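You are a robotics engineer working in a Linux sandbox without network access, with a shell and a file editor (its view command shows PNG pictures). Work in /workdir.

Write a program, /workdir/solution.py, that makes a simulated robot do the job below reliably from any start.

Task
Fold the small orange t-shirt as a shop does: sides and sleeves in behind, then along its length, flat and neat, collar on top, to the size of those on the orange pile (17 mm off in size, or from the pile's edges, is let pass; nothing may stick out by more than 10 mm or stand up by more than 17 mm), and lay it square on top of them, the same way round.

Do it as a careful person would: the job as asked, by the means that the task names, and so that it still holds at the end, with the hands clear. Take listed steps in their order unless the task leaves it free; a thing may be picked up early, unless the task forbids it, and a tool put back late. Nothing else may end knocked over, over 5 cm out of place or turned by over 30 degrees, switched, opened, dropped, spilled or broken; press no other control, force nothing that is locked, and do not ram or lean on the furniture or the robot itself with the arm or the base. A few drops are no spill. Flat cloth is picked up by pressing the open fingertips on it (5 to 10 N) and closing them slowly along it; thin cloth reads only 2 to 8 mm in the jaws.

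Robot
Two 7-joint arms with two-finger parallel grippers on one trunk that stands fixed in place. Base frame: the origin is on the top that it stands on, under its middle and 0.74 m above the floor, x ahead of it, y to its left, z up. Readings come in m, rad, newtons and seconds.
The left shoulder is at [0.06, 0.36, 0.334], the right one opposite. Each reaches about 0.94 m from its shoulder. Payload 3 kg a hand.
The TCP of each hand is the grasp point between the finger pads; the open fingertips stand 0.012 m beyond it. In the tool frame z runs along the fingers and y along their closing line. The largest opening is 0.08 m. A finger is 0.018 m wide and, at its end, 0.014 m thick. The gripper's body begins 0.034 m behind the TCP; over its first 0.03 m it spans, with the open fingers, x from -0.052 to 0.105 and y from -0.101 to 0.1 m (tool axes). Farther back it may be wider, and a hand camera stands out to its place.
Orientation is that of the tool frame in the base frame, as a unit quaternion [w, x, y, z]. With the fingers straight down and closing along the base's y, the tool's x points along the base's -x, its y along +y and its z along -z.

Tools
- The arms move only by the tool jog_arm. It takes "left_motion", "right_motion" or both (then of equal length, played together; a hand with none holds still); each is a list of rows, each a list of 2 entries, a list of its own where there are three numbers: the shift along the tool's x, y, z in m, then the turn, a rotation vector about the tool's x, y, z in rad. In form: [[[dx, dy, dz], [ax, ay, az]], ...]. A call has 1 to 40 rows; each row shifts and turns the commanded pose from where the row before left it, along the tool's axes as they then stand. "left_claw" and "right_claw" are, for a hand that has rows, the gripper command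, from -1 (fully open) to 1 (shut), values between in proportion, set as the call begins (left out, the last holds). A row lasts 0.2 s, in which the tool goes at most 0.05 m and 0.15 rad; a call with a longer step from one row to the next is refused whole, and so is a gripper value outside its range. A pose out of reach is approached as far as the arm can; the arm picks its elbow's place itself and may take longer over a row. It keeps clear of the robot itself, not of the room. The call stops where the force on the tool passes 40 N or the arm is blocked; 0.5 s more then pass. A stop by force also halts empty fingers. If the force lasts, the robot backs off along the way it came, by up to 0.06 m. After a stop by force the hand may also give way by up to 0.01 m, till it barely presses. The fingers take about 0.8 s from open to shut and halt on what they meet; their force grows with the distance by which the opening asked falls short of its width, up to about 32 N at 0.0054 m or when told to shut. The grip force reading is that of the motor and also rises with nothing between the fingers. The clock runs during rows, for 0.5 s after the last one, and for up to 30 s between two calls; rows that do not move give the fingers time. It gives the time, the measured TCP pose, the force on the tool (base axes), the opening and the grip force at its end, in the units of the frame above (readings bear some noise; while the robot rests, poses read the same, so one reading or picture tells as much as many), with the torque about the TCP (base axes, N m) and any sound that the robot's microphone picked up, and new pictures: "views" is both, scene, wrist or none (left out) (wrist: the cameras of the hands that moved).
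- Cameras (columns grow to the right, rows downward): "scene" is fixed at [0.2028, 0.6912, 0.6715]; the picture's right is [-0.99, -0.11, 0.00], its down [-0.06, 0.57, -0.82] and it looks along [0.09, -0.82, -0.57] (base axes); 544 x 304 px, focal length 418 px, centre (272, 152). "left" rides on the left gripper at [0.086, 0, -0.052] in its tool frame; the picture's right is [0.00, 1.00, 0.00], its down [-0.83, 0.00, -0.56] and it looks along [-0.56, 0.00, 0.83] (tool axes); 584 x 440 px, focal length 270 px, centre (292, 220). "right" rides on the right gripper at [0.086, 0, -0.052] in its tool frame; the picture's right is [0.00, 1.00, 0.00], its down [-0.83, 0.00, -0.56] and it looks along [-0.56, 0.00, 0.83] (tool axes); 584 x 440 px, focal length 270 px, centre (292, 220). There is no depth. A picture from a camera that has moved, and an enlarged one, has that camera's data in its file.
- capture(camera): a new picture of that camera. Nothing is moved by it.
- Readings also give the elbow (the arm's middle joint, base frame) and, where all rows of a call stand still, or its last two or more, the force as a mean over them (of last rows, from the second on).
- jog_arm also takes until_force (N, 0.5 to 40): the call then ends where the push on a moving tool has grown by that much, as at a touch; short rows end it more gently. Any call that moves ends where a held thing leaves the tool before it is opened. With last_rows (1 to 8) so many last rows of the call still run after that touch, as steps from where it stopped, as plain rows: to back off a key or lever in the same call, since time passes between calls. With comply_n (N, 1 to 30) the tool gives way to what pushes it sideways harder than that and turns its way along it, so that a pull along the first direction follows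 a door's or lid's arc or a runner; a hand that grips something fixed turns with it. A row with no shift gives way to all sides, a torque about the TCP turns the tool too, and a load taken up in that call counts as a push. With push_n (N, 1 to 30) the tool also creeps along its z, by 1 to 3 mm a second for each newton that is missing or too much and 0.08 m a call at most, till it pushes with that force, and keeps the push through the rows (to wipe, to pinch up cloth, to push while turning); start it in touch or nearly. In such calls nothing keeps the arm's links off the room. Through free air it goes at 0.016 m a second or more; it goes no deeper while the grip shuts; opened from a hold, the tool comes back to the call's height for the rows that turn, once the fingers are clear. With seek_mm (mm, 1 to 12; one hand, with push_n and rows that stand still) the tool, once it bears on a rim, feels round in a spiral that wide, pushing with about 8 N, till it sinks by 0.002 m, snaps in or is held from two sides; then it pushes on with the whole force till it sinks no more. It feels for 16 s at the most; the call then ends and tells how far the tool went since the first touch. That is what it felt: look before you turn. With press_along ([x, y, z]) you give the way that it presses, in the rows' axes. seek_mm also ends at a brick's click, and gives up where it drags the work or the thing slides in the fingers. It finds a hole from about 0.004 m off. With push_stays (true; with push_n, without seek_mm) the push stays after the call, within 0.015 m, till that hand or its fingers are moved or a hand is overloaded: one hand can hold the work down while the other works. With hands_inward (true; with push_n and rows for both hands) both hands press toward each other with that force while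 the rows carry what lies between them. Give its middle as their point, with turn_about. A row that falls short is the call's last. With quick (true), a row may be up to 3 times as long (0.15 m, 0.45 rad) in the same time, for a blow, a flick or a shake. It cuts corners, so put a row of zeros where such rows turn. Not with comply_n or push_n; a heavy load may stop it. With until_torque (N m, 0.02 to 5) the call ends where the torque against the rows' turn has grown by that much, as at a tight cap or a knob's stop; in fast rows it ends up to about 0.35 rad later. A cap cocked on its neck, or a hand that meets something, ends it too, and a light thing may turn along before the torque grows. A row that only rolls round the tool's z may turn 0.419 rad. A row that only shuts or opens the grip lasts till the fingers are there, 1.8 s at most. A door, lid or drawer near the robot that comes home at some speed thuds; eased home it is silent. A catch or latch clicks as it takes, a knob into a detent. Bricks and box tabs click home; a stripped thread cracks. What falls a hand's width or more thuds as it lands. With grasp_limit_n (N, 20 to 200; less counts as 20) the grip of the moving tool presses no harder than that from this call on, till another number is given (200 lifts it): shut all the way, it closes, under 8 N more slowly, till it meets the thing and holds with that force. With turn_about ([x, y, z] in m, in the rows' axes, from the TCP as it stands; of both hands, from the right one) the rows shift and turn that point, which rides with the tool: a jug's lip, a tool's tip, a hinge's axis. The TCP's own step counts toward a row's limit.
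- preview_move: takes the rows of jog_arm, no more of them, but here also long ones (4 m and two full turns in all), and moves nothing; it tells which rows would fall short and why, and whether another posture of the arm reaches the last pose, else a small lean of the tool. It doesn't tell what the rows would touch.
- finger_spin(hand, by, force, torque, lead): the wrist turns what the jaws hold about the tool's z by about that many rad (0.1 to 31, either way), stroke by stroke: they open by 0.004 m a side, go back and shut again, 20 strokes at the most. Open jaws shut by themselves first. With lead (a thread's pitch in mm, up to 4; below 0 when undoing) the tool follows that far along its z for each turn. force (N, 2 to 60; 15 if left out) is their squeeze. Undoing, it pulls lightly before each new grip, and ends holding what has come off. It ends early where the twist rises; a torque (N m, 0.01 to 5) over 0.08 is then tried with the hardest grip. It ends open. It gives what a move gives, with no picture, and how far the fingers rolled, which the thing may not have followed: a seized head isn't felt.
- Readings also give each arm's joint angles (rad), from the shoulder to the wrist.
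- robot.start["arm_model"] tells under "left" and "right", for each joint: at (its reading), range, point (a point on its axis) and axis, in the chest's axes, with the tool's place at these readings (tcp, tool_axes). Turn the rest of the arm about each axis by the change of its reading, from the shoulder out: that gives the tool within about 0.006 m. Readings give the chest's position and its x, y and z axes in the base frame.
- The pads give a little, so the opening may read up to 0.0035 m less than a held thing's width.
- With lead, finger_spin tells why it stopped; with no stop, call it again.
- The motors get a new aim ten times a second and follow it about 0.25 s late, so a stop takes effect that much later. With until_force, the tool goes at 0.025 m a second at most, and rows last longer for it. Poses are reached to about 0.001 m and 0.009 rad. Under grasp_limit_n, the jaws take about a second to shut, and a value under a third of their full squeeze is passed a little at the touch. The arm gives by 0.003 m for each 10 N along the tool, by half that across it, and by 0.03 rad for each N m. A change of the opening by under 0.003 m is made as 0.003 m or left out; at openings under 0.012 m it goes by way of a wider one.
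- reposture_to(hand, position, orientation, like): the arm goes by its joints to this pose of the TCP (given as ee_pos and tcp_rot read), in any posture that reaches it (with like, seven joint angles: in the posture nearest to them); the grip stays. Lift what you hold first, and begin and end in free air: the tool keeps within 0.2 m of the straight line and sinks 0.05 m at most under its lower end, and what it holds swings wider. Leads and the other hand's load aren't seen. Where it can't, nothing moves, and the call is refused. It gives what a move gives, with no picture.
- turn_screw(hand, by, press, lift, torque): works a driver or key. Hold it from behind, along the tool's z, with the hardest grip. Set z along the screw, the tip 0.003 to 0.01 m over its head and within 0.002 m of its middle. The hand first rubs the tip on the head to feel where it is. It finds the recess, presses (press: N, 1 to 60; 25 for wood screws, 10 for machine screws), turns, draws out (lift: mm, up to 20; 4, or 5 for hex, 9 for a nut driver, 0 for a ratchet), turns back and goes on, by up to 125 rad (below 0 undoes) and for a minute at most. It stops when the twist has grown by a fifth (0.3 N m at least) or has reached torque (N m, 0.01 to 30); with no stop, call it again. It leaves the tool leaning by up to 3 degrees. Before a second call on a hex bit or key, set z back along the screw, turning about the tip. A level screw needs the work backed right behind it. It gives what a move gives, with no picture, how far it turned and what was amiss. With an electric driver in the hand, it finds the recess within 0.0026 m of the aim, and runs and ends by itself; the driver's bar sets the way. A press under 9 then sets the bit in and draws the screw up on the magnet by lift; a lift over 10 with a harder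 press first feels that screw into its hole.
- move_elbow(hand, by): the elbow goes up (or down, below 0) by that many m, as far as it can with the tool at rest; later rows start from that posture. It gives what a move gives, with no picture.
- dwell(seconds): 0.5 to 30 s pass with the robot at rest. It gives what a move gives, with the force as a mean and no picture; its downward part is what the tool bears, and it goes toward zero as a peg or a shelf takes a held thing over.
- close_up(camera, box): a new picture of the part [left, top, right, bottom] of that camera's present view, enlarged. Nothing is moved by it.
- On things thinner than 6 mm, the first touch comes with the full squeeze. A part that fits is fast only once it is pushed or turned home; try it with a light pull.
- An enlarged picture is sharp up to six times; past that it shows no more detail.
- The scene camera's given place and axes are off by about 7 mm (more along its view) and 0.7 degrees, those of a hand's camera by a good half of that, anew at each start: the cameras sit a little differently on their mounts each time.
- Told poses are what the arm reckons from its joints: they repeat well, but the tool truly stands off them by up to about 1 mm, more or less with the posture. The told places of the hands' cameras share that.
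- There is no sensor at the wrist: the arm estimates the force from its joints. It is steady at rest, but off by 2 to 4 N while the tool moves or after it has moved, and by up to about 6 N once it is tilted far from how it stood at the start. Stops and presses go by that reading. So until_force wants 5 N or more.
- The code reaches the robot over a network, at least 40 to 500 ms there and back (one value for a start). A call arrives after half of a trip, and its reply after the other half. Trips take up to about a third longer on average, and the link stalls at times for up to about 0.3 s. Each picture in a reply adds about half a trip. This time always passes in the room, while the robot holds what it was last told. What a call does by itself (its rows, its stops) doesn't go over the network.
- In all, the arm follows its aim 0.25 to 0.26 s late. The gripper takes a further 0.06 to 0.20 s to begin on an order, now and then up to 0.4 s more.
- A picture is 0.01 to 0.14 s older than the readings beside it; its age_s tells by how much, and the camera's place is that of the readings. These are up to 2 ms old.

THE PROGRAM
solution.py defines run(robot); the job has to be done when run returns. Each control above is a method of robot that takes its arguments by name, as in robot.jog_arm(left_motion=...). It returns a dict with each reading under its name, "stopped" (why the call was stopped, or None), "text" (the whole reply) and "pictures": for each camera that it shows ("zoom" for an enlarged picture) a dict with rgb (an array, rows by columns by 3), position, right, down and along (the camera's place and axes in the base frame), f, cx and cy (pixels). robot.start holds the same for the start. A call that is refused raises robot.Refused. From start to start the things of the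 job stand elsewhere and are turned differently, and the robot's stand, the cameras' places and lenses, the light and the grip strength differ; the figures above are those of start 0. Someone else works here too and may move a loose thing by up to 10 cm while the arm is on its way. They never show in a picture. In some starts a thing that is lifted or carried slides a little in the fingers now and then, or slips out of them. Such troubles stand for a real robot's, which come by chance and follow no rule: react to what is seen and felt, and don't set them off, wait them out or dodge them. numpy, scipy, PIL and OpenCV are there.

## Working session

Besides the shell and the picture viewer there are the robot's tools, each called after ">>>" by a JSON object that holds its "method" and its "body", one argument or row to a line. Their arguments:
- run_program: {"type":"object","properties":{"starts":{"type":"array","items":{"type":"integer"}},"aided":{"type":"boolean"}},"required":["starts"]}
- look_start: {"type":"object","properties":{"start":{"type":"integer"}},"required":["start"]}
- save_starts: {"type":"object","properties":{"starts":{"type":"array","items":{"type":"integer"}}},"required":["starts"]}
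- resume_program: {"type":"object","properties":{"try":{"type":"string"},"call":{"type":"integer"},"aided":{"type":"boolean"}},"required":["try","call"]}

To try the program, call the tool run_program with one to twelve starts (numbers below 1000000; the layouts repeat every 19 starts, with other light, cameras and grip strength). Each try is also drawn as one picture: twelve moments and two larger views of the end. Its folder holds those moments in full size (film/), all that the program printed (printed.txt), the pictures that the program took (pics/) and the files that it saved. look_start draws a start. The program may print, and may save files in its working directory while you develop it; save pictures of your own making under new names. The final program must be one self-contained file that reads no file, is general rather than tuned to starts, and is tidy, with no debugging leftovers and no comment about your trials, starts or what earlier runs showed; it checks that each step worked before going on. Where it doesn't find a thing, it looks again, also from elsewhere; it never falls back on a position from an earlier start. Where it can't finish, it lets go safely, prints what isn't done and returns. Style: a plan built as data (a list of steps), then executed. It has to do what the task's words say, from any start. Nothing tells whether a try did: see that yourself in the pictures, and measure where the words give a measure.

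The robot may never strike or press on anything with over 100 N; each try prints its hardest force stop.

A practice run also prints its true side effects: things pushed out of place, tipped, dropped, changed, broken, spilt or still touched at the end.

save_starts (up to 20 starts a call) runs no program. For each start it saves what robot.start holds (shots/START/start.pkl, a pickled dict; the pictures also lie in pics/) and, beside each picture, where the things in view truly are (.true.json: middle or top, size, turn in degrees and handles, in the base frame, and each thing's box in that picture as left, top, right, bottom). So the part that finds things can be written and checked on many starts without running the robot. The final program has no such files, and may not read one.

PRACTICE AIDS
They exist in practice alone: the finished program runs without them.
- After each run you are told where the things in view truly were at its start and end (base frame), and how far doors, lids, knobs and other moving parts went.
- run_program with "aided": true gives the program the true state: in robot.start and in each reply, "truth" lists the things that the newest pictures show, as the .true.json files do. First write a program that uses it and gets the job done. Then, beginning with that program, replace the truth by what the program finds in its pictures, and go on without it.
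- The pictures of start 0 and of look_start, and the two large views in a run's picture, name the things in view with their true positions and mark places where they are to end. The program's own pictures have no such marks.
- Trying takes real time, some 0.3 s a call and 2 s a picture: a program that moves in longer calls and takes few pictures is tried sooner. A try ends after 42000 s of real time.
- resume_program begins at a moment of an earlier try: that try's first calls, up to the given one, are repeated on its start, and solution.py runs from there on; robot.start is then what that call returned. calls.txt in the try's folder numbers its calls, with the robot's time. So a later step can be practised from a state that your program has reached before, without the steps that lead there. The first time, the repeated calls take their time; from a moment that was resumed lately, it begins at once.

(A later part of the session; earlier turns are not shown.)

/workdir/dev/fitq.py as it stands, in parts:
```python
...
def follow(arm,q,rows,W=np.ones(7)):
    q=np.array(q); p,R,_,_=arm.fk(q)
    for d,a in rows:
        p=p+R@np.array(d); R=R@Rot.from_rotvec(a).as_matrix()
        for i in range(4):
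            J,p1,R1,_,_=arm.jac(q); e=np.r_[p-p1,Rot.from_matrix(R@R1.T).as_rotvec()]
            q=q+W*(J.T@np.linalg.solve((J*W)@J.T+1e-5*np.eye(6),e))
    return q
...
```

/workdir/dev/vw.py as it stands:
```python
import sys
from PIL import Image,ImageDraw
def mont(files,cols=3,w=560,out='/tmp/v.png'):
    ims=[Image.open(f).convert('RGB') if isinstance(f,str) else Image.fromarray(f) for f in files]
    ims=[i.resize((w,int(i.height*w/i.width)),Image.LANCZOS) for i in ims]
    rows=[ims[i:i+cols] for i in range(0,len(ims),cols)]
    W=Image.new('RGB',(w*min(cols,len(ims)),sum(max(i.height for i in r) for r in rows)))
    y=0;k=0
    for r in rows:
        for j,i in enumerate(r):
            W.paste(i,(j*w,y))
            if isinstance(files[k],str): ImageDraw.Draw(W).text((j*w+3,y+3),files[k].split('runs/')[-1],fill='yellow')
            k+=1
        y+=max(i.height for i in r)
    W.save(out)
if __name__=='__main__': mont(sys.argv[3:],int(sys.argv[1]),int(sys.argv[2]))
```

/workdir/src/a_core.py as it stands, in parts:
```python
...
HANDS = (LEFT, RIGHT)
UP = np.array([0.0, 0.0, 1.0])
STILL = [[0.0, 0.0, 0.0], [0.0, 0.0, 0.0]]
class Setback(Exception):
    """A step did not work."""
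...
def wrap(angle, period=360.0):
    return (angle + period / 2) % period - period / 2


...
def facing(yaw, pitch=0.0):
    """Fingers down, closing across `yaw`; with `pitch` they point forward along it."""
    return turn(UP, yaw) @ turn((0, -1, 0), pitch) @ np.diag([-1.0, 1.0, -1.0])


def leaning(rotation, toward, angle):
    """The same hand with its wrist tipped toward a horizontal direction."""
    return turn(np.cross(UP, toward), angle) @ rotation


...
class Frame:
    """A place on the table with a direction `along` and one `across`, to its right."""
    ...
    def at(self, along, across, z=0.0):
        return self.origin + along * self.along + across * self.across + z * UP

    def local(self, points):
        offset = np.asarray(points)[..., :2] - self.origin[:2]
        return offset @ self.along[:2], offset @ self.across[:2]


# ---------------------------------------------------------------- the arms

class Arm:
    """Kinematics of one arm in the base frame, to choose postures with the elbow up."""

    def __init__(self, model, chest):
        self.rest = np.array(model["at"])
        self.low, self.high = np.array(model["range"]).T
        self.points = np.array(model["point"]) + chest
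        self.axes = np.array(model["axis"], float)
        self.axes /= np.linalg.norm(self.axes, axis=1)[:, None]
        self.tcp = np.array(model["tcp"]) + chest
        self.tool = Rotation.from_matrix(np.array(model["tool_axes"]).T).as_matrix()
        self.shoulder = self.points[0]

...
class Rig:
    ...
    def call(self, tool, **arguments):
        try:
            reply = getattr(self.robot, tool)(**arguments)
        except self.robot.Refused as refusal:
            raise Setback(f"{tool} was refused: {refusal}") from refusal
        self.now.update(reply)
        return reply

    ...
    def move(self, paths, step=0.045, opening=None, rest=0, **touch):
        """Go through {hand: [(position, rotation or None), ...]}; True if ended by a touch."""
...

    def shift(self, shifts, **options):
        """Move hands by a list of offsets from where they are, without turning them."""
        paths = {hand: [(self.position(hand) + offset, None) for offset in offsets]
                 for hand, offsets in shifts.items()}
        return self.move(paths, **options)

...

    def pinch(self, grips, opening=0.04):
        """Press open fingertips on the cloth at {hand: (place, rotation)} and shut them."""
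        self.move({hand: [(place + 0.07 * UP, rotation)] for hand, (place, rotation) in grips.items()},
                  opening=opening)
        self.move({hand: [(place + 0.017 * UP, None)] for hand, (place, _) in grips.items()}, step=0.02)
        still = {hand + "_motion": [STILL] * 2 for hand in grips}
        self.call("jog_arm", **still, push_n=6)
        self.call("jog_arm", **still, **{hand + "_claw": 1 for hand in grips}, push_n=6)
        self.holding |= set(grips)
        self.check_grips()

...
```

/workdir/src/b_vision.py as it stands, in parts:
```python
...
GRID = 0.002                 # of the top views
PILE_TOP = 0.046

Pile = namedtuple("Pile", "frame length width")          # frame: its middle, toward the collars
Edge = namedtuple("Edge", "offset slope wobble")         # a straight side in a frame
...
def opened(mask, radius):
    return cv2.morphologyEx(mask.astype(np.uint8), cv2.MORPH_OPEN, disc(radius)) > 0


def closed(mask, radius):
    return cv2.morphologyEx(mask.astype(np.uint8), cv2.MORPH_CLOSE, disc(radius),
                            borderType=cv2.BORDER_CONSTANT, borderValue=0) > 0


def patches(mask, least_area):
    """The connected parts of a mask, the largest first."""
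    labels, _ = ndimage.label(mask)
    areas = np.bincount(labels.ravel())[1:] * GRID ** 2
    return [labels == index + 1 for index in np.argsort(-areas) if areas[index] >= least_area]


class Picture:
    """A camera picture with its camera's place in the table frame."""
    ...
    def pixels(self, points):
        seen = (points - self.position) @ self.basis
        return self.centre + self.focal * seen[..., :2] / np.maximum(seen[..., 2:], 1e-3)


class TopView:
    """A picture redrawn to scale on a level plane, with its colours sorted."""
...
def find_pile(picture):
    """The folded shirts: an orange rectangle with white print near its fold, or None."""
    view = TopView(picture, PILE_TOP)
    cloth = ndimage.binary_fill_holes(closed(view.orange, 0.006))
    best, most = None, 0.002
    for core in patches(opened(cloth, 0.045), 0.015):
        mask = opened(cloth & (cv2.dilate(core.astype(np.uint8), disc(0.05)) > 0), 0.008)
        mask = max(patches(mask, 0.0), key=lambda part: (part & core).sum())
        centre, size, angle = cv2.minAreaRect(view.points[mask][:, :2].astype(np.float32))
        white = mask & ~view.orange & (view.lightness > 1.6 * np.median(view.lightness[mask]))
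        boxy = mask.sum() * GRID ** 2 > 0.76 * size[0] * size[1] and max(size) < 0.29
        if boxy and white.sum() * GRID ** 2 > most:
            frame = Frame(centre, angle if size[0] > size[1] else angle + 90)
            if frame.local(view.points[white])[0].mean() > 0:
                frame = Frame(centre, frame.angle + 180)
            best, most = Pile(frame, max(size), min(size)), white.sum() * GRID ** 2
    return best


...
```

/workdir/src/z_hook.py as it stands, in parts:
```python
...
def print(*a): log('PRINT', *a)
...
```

View /tmp/v.png

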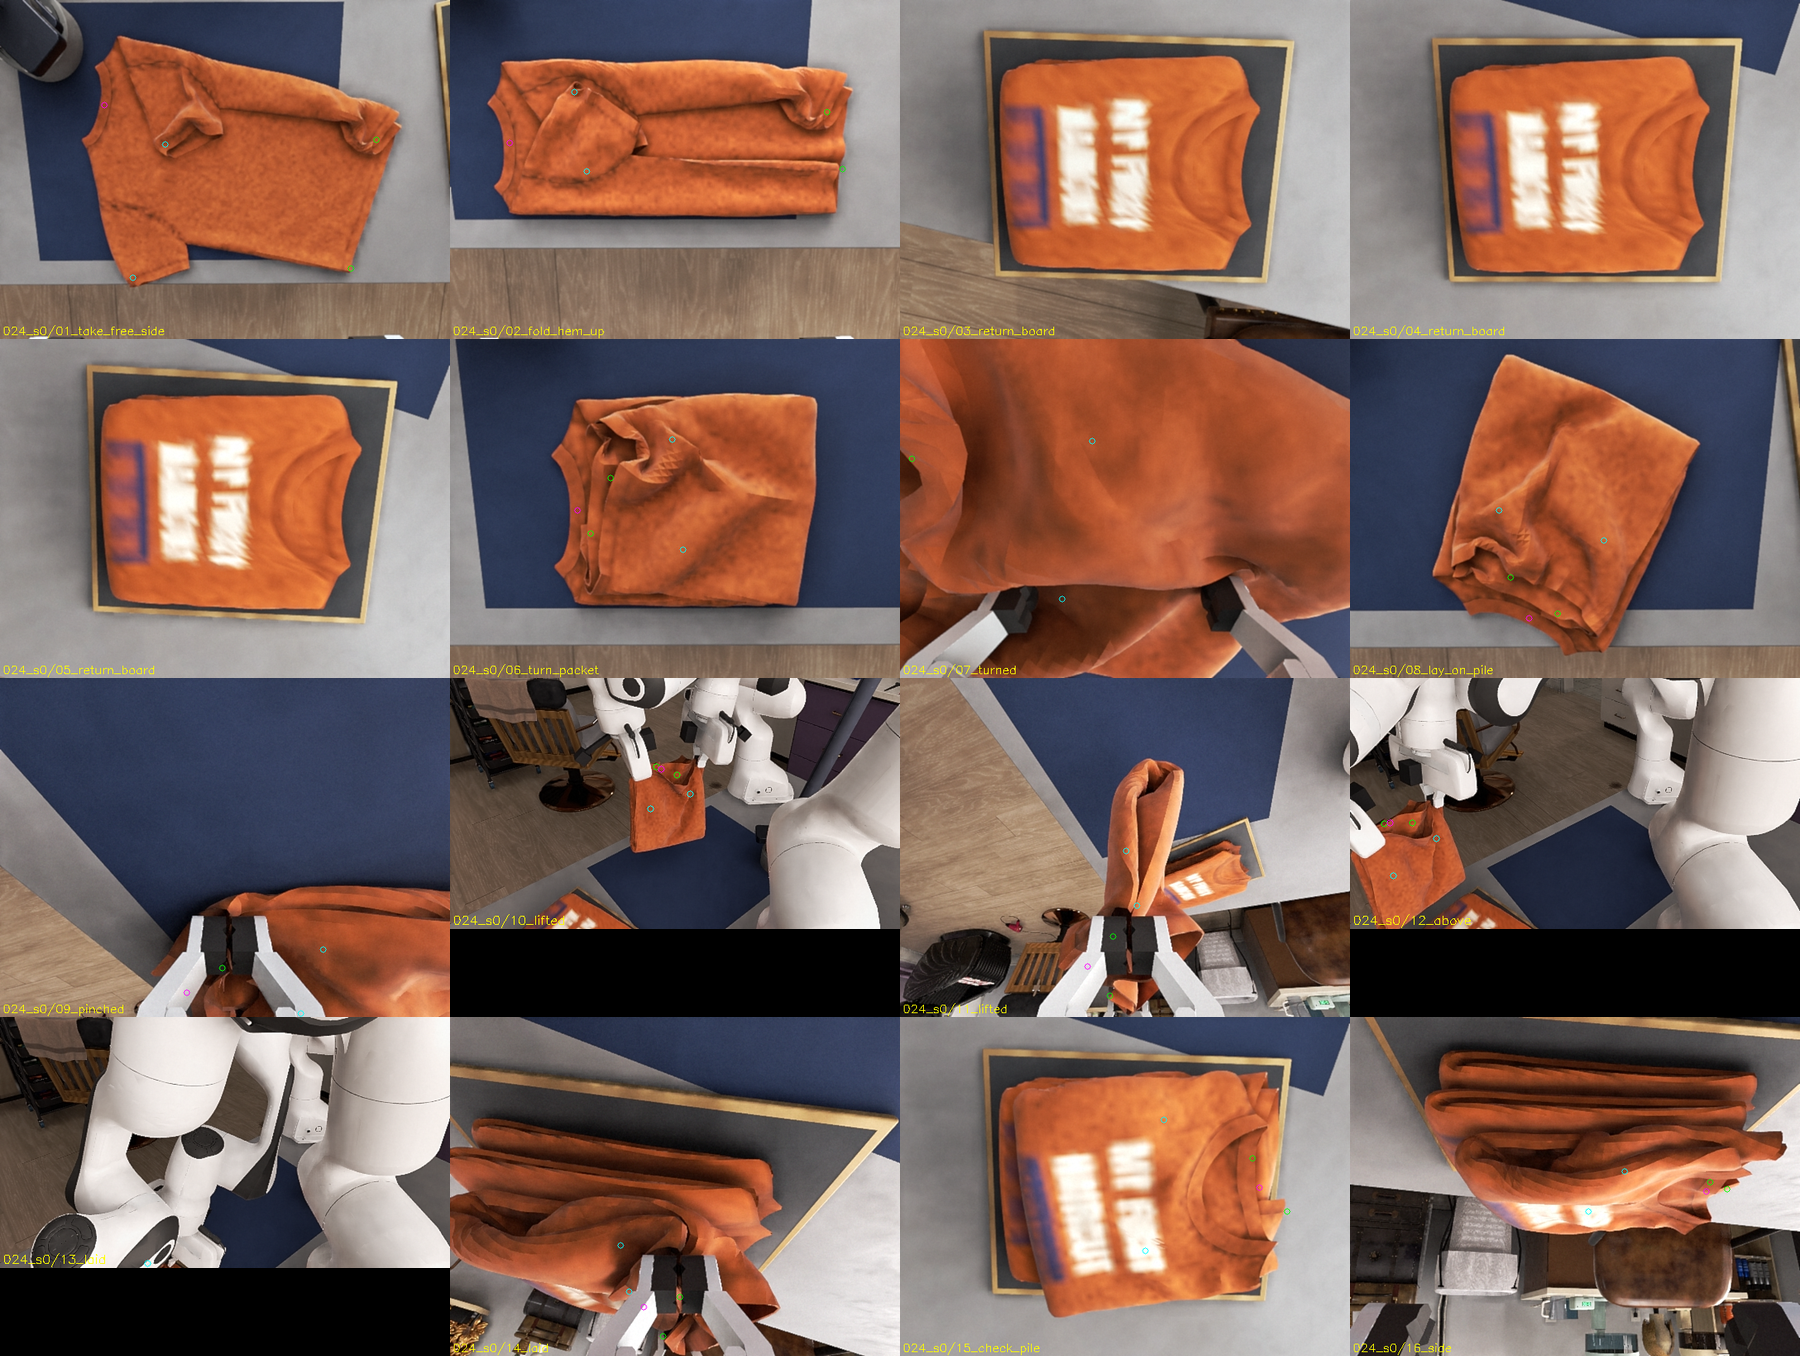

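```bash
cd /workdir; grep "pic \|snap" runs/024_start0/log.txt | cut -c1-220 | tail -11; python3 dev/v2.py 3 600 runs/024_start0/{06,08,11,14,15,16}_*.pkl
```

```text
   pic 06_turn_packet open 0.28 top 0.048 corners [[ 0.078 -0.189  0.009] [ 0.058 -0.239  0.007] [ 0.134 -0.157  0.014] [ 0.144 -0.253  0.012] [ 0.045 -0.218  0.002]]
   snap turned open 0.28 top 0.041 corners [[ 0.164 -0.279  0.009] [ 0.206 -0.315  0.009] [ 0.156 -0.216  0.014] [ 0.251 -0.243  0.006] [ 0.178 -0.321  0.002]]
   pic 08_lay_on_pile open 0.28 top 0.042 corners [[ 0.163 -0.279  0.008] [ 0.206 -0.315  0.006] [ 0.156 -0.215  0.014] [ 0.251 -0.243  0.009] [ 0.178 -0.321  0.002]]
   snap pinched open 0.26 top 0.040 corners [[ 0.158 -0.291  0.006] [ 0.206 -0.325  0.019] [ 0.149 -0.231  0.014] [ 0.245 -0.257  0.009] [ 0.181 -0.327  0.005]]
   snap lifted open 0.11 top 0.309 corners [[ 0.201 -0.185  0.274] [ 0.244 -0.204  0.302] [ 0.175 -0.165  0.221] [ 0.276 -0.187  0.212] [ 0.223 -0.215  0.285]]
   snap lifted open 0.10 top 0.309 corners [[ 0.201 -0.185  0.275] [ 0.244 -0.204  0.302] [ 0.175 -0.167  0.221] [ 0.276 -0.189  0.212] [ 0.223 -0.215  0.286]]
   snap above open 0.09 top 0.311 corners [[ 0.552 -0.233  0.279] [ 0.596 -0.223  0.305] [ 0.519 -0.236  0.221] [ 0.614 -0.194  0.212] [ 0.585 -0.245  0.287]]
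   snap laid open 0.22 top 0.098 corners [[ 0.499 -0.049  0.076] [ 0.546 -0.045  0.093] [ 0.481 -0.096  0.063] [ 0.585 -0.08   0.061] [ 0.536 -0.066  0.08 ]]
   snap laid open 0.22 top 0.098 corners [[ 0.498 -0.049  0.076] [ 0.546 -0.045  0.093] [ 0.481 -0.096  0.063] [ 0.585 -0.08   0.061] [ 0.536 -0.066  0.08 ]]
   pic 15_check_pile open 0.26 top 0.092 corners [[ 0.488 -0.017  0.059] [ 0.52   0.03   0.048] [ 0.48  -0.095  0.065] [ 0.585 -0.08   0.062] [ 0.508 -0.004  0.058]]
   snap side open 0.26 top 0.092 corners [[ 0.488 -0.017  0.059] [ 0.52   0.03   0.048] [ 0.48  -0.095  0.065] [ 0.585 -0.08   0.062] [ 0.508 -0.004  0.058]]
```

View /tmp/v.png

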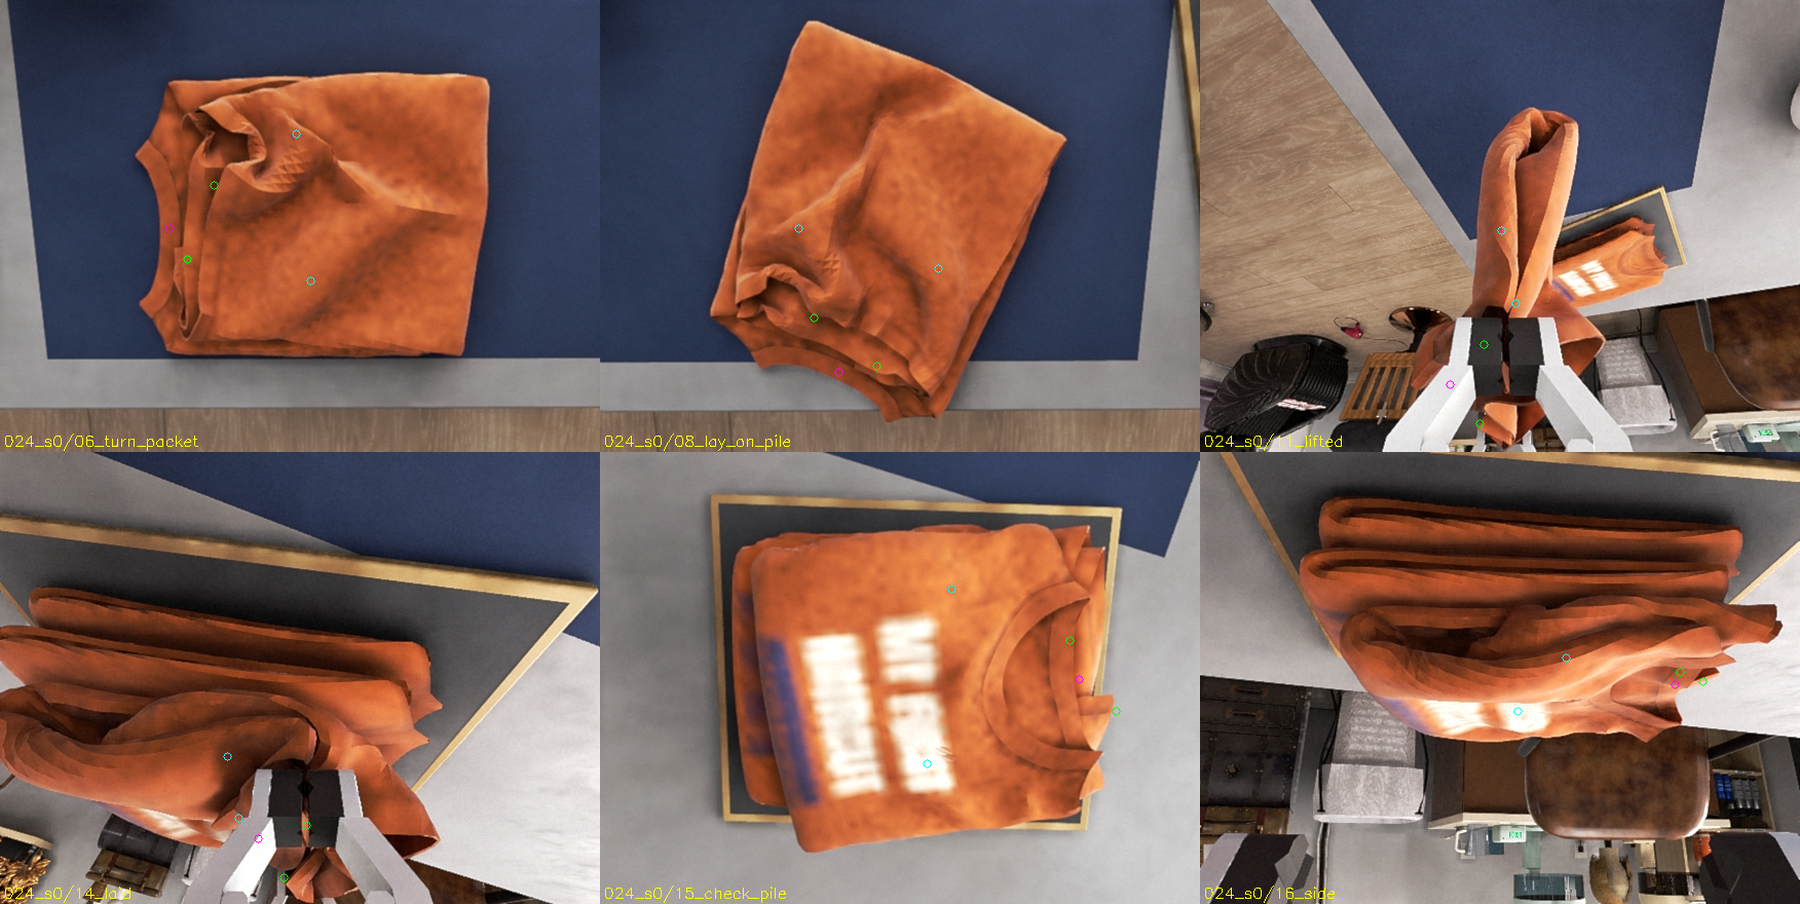

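```bash
cd /workdir/src; cat > /tmp/t1.py <<'EOF'
import pickle,numpy as np,cv2,time
exec(open('/workdir/src/a_core.py').read()+open('/workdir/src/b_vision.py').read())
def outline(picture, frame, z):
    steps = np.arange(-0.18, 0.181, 0.001)
    along, across = np.meshgrid(steps, steps, indexing="ij")
    pts = frame.origin + along[...,None]*frame.along + across[...,None]*frame.across + z*UP
    uv=(picture.pixels(pts)-0.5).astype(np.float32)
    rgb=cv2.remap(cv2.GaussianBlur(picture.rgb,(0,0),0.7),uv[...,0],uv[...,1],cv2.INTER_LINEAR)
    red, green, blue = np.moveaxis(rgb.astype(np.float32) + 3, -1, 0)
    o=((red - green) / (red + green) > 0.19) & ((blue-red)/(blue+red) < -0.34)
    return ndimage.binary_opening(ndimage.binary_fill_holes(o),iterations=3), rgb
L=lambda f:(lambda d:Picture(d['pic'],d['axes']))(pickle.load(open(f,'rb')))
a,b=L('/workdir/runs/024_start0/05_return_board.pkl'),L('/workdir/runs/024_start0/15_check_pile.pkl')
p=find_pile(a); print(p.frame.origin,p.frame.angle,p.length,p.width)
for z in (0.03,0.037,0.046):
    m,_=outline(a,p.frame,z); i,j=np.nonzero(m); print(z,np.ptp(i),np.ptp(j), np.percentile(m.sum(1)[m.any(1)],50))
m0,r0=outline(a,p.frame,0.037); m1,_=outline(a,p.frame,0.06); o,r=outline(b,p.frame,0.06)
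cv2.imwrite('/tmp/v.png',np.hstack([r0,r,np.dstack([m0,m1,o]).astype(np.uint8)*255])[...,::-1])
EOF
python3 /tmp/t1.py
```

```text
[ 0.53811324 -0.11039627  0.        ] 105.94542694091797 0.2156561017036438 0.17911812663078308
0.03 229 189 186.0
0.037 224 184 182.0
0.046 217 179 176.0
```

View /tmp/v.png

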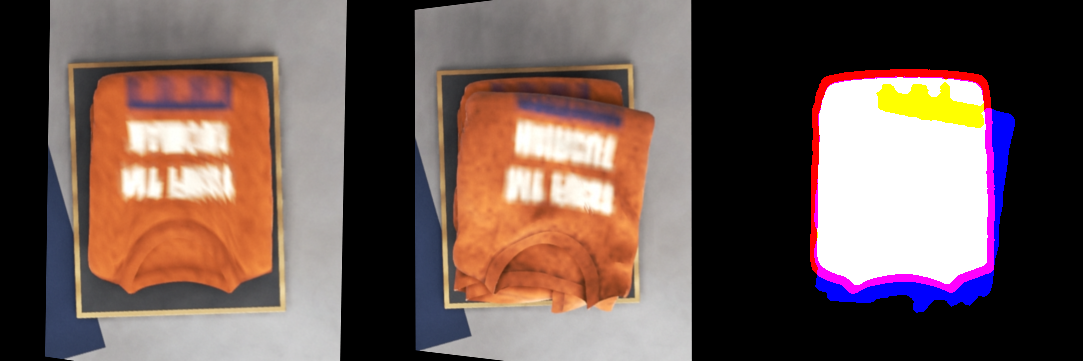

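```bash
cd /workdir/src; cp c_job.py /tmp/c_job_022.py; python3 - <<'EOF'
import re
a=open('a_core.py').read()
a=a.replace('''        return offset @ self.along[:2], offset @ self.across[:2]
''','''        return offset @ self.along[:2], offset @ self.across[:2]

    def turned(self, angle):
        return Frame(self.origin, self.angle + angle)

    def toward(self, other, part):
        """A frame part of the way to another."""
        return Frame(self.origin + part * (other.origin - self.origin),
                     self.angle + part * wrap(other.angle - self.angle))


def abreast(frame, along, z, half, leans, roll=0.0):
    """Both hands side by side, `half` off a frame's axis, closing along it, wrists leaning apart."""
    return {hand: (frame.at(along, side * half, z),
                   leaning(facing(frame.angle + 90 * side, lean), frame.along, roll))
            for hand, side, lean in zip(HANDS, (1, -1), leans)}
''')
a=a.replace('''    def shift(self, shifts, **options):''','''    def follow(self, stations, **options):
        """Go through [{hand: (position, rotation)}, ...]."""
        return self.move({hand: [poses[hand] for poses in stations] for hand in stations[0]}, **options)

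    def shift(self, shifts, **options):''')
a=a.replace('''    def pinch(self, grips, opening=0.04):''','''    def press(self, hands, force, shut=False):
        """Push the fingertips down on what is just below them."""
        claws = {hand + "_claw": 1 for hand in hands if shut}
        self.call("jog_arm", **{hand + "_motion": [STILL] * 2 for hand in hands}, **claws, push_n=force)

    def pinch(self, grips, opening=0.04):''')
a=a.replace('''        still = {hand + "_motion": [STILL] * 2 for hand in grips}
        self.call("jog_arm", **still, push_n=6)
        self.call("jog_arm", **still, **{hand + "_claw": 1 for hand in grips}, push_n=6)
''','''        self.press(grips, 6)
        self.press(grips, 6, shut=True)
''')
open('a_core.py','w').write(a)

b=open('b_vision.py').read()
b=b.replace('''PILE_TOP = 0.046
''','''PILE_TOP = 0.048
PILE_RIM = 0.032             # height of the pile's outline
LAID_RIM = 0.060             # ... and of that of a shirt on it
''')
b=b.replace('''Pile = namedtuple("Pile", "frame length width")          # frame: its middle, toward the collars''','''Pile = namedtuple("Pile", "frame length width picture")  # frame: its middle, toward the collars''')
b=b.replace('view = TopView(picture, PILE_TOP)','view = TopView(picture, PILE_RIM)').replace('Pile(frame, max(size), min(size))','Pile(frame, max(size), min(size), picture)')
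b+='''

def silhouette(picture, z, frame):
    """The cloth around a frame's origin as a square mask, rows along the frame and columns across."""
    view = TopView(picture, z)
    steps = np.arange(-100, 101) * GRID
    cells = (frame.at(steps[:, None, None], steps[None, :, None]) - view.points[0, 0]) / GRID
    cloth = ndimage.binary_fill_holes(closed(view.orange, 0.016))
    parts = patches(opened(ndimage.map_coordinates(cloth, [cells[..., 0], cells[..., 1]], order=0), 0.004), 0.015)
    if not parts:
        raise Setback("the pile is not in view")
    return parts[0]


def find_laid(picture, pile):
    """The frame of the shirt on the pile, from where its outline passes the pile's."""
    frame = pile.frame
    shown = np.where(silhouette(picture, LAID_RIM, frame), 1.0, -1.0)
    shown[ndimage.binary_dilation(silhouette(pile.picture, LAID_RIM, frame))] = 0
    shown = cv2.GaussianBlur(shown.astype(np.float32), (0, 0), 0.005 / GRID)
    model = silhouette(pile.picture, PILE_RIM, frame).astype(np.float32)
    steps = np.arange(-25, 26) * GRID
    best = (-np.inf, frame)
    for angle in range(-20, 21):
        turned = ndimage.rotate(model, -angle, reshape=False, order=1)[25:-25, 25:-25]
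        fit = cv2.matchTemplate(shown, turned, cv2.TM_CCORR) - 300 * np.hypot(steps[:, None], steps) - 0.5 * abs(angle)
        row, column = np.unravel_index(np.argmax(fit), fit.shape)
        if fit.max() > best[0]:
            best = (fit.max(), Frame(frame.at(steps[row], steps[column]), frame.angle + angle))
    return best[1]
'''
open('b_vision.py','w').write(b)
EOF
cat > /tmp/t1.py <<'EOF'
import pickle,numpy as np,cv2,time
exec(open('/workdir/src/a_core.py').read()+open('/workdir/src/b_vision.py').read())
L=lambda f:(lambda d:Picture(d['pic'],d['axes']))(pickle.load(open(f,'rb')))
a,b=L('/workdir/runs/024_start0/05_return_board.pkl'),L('/workdir/runs/024_start0/15_check_pile.pkl')
p=find_pile(a); print(p.frame.origin,p.frame.angle,p.length,p.width)
t=time.time(); f=find_laid(b,p); print(p.frame.local(f.origin),f.angle-p.frame.angle,time.time()-t)
o=b.rgb.copy()
for F,c in((f,(0,255,0)),(p.frame,(0,0,255))):
    cv2.polylines(o,[b.pixels(np.array([F.at(x*p.length/2,y*p.width/2,0.06) for x,y in((1,1),(1,-1),(-1,-1),(-1,1))])).astype(np.int32)],True,c)
cv2.imwrite('/tmp/v.png',o[...,::-1])
EOF
python3 /tmp/t1.py
```

```text
[ 0.53853208 -0.10944039  0.        ] 106.69923782348633 0.2279626429080963 0.1871592402458191
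(np.float64(0.017999999999999988), np.float64(0.010000000000000066)) 6.0 0.1490781307220459
```

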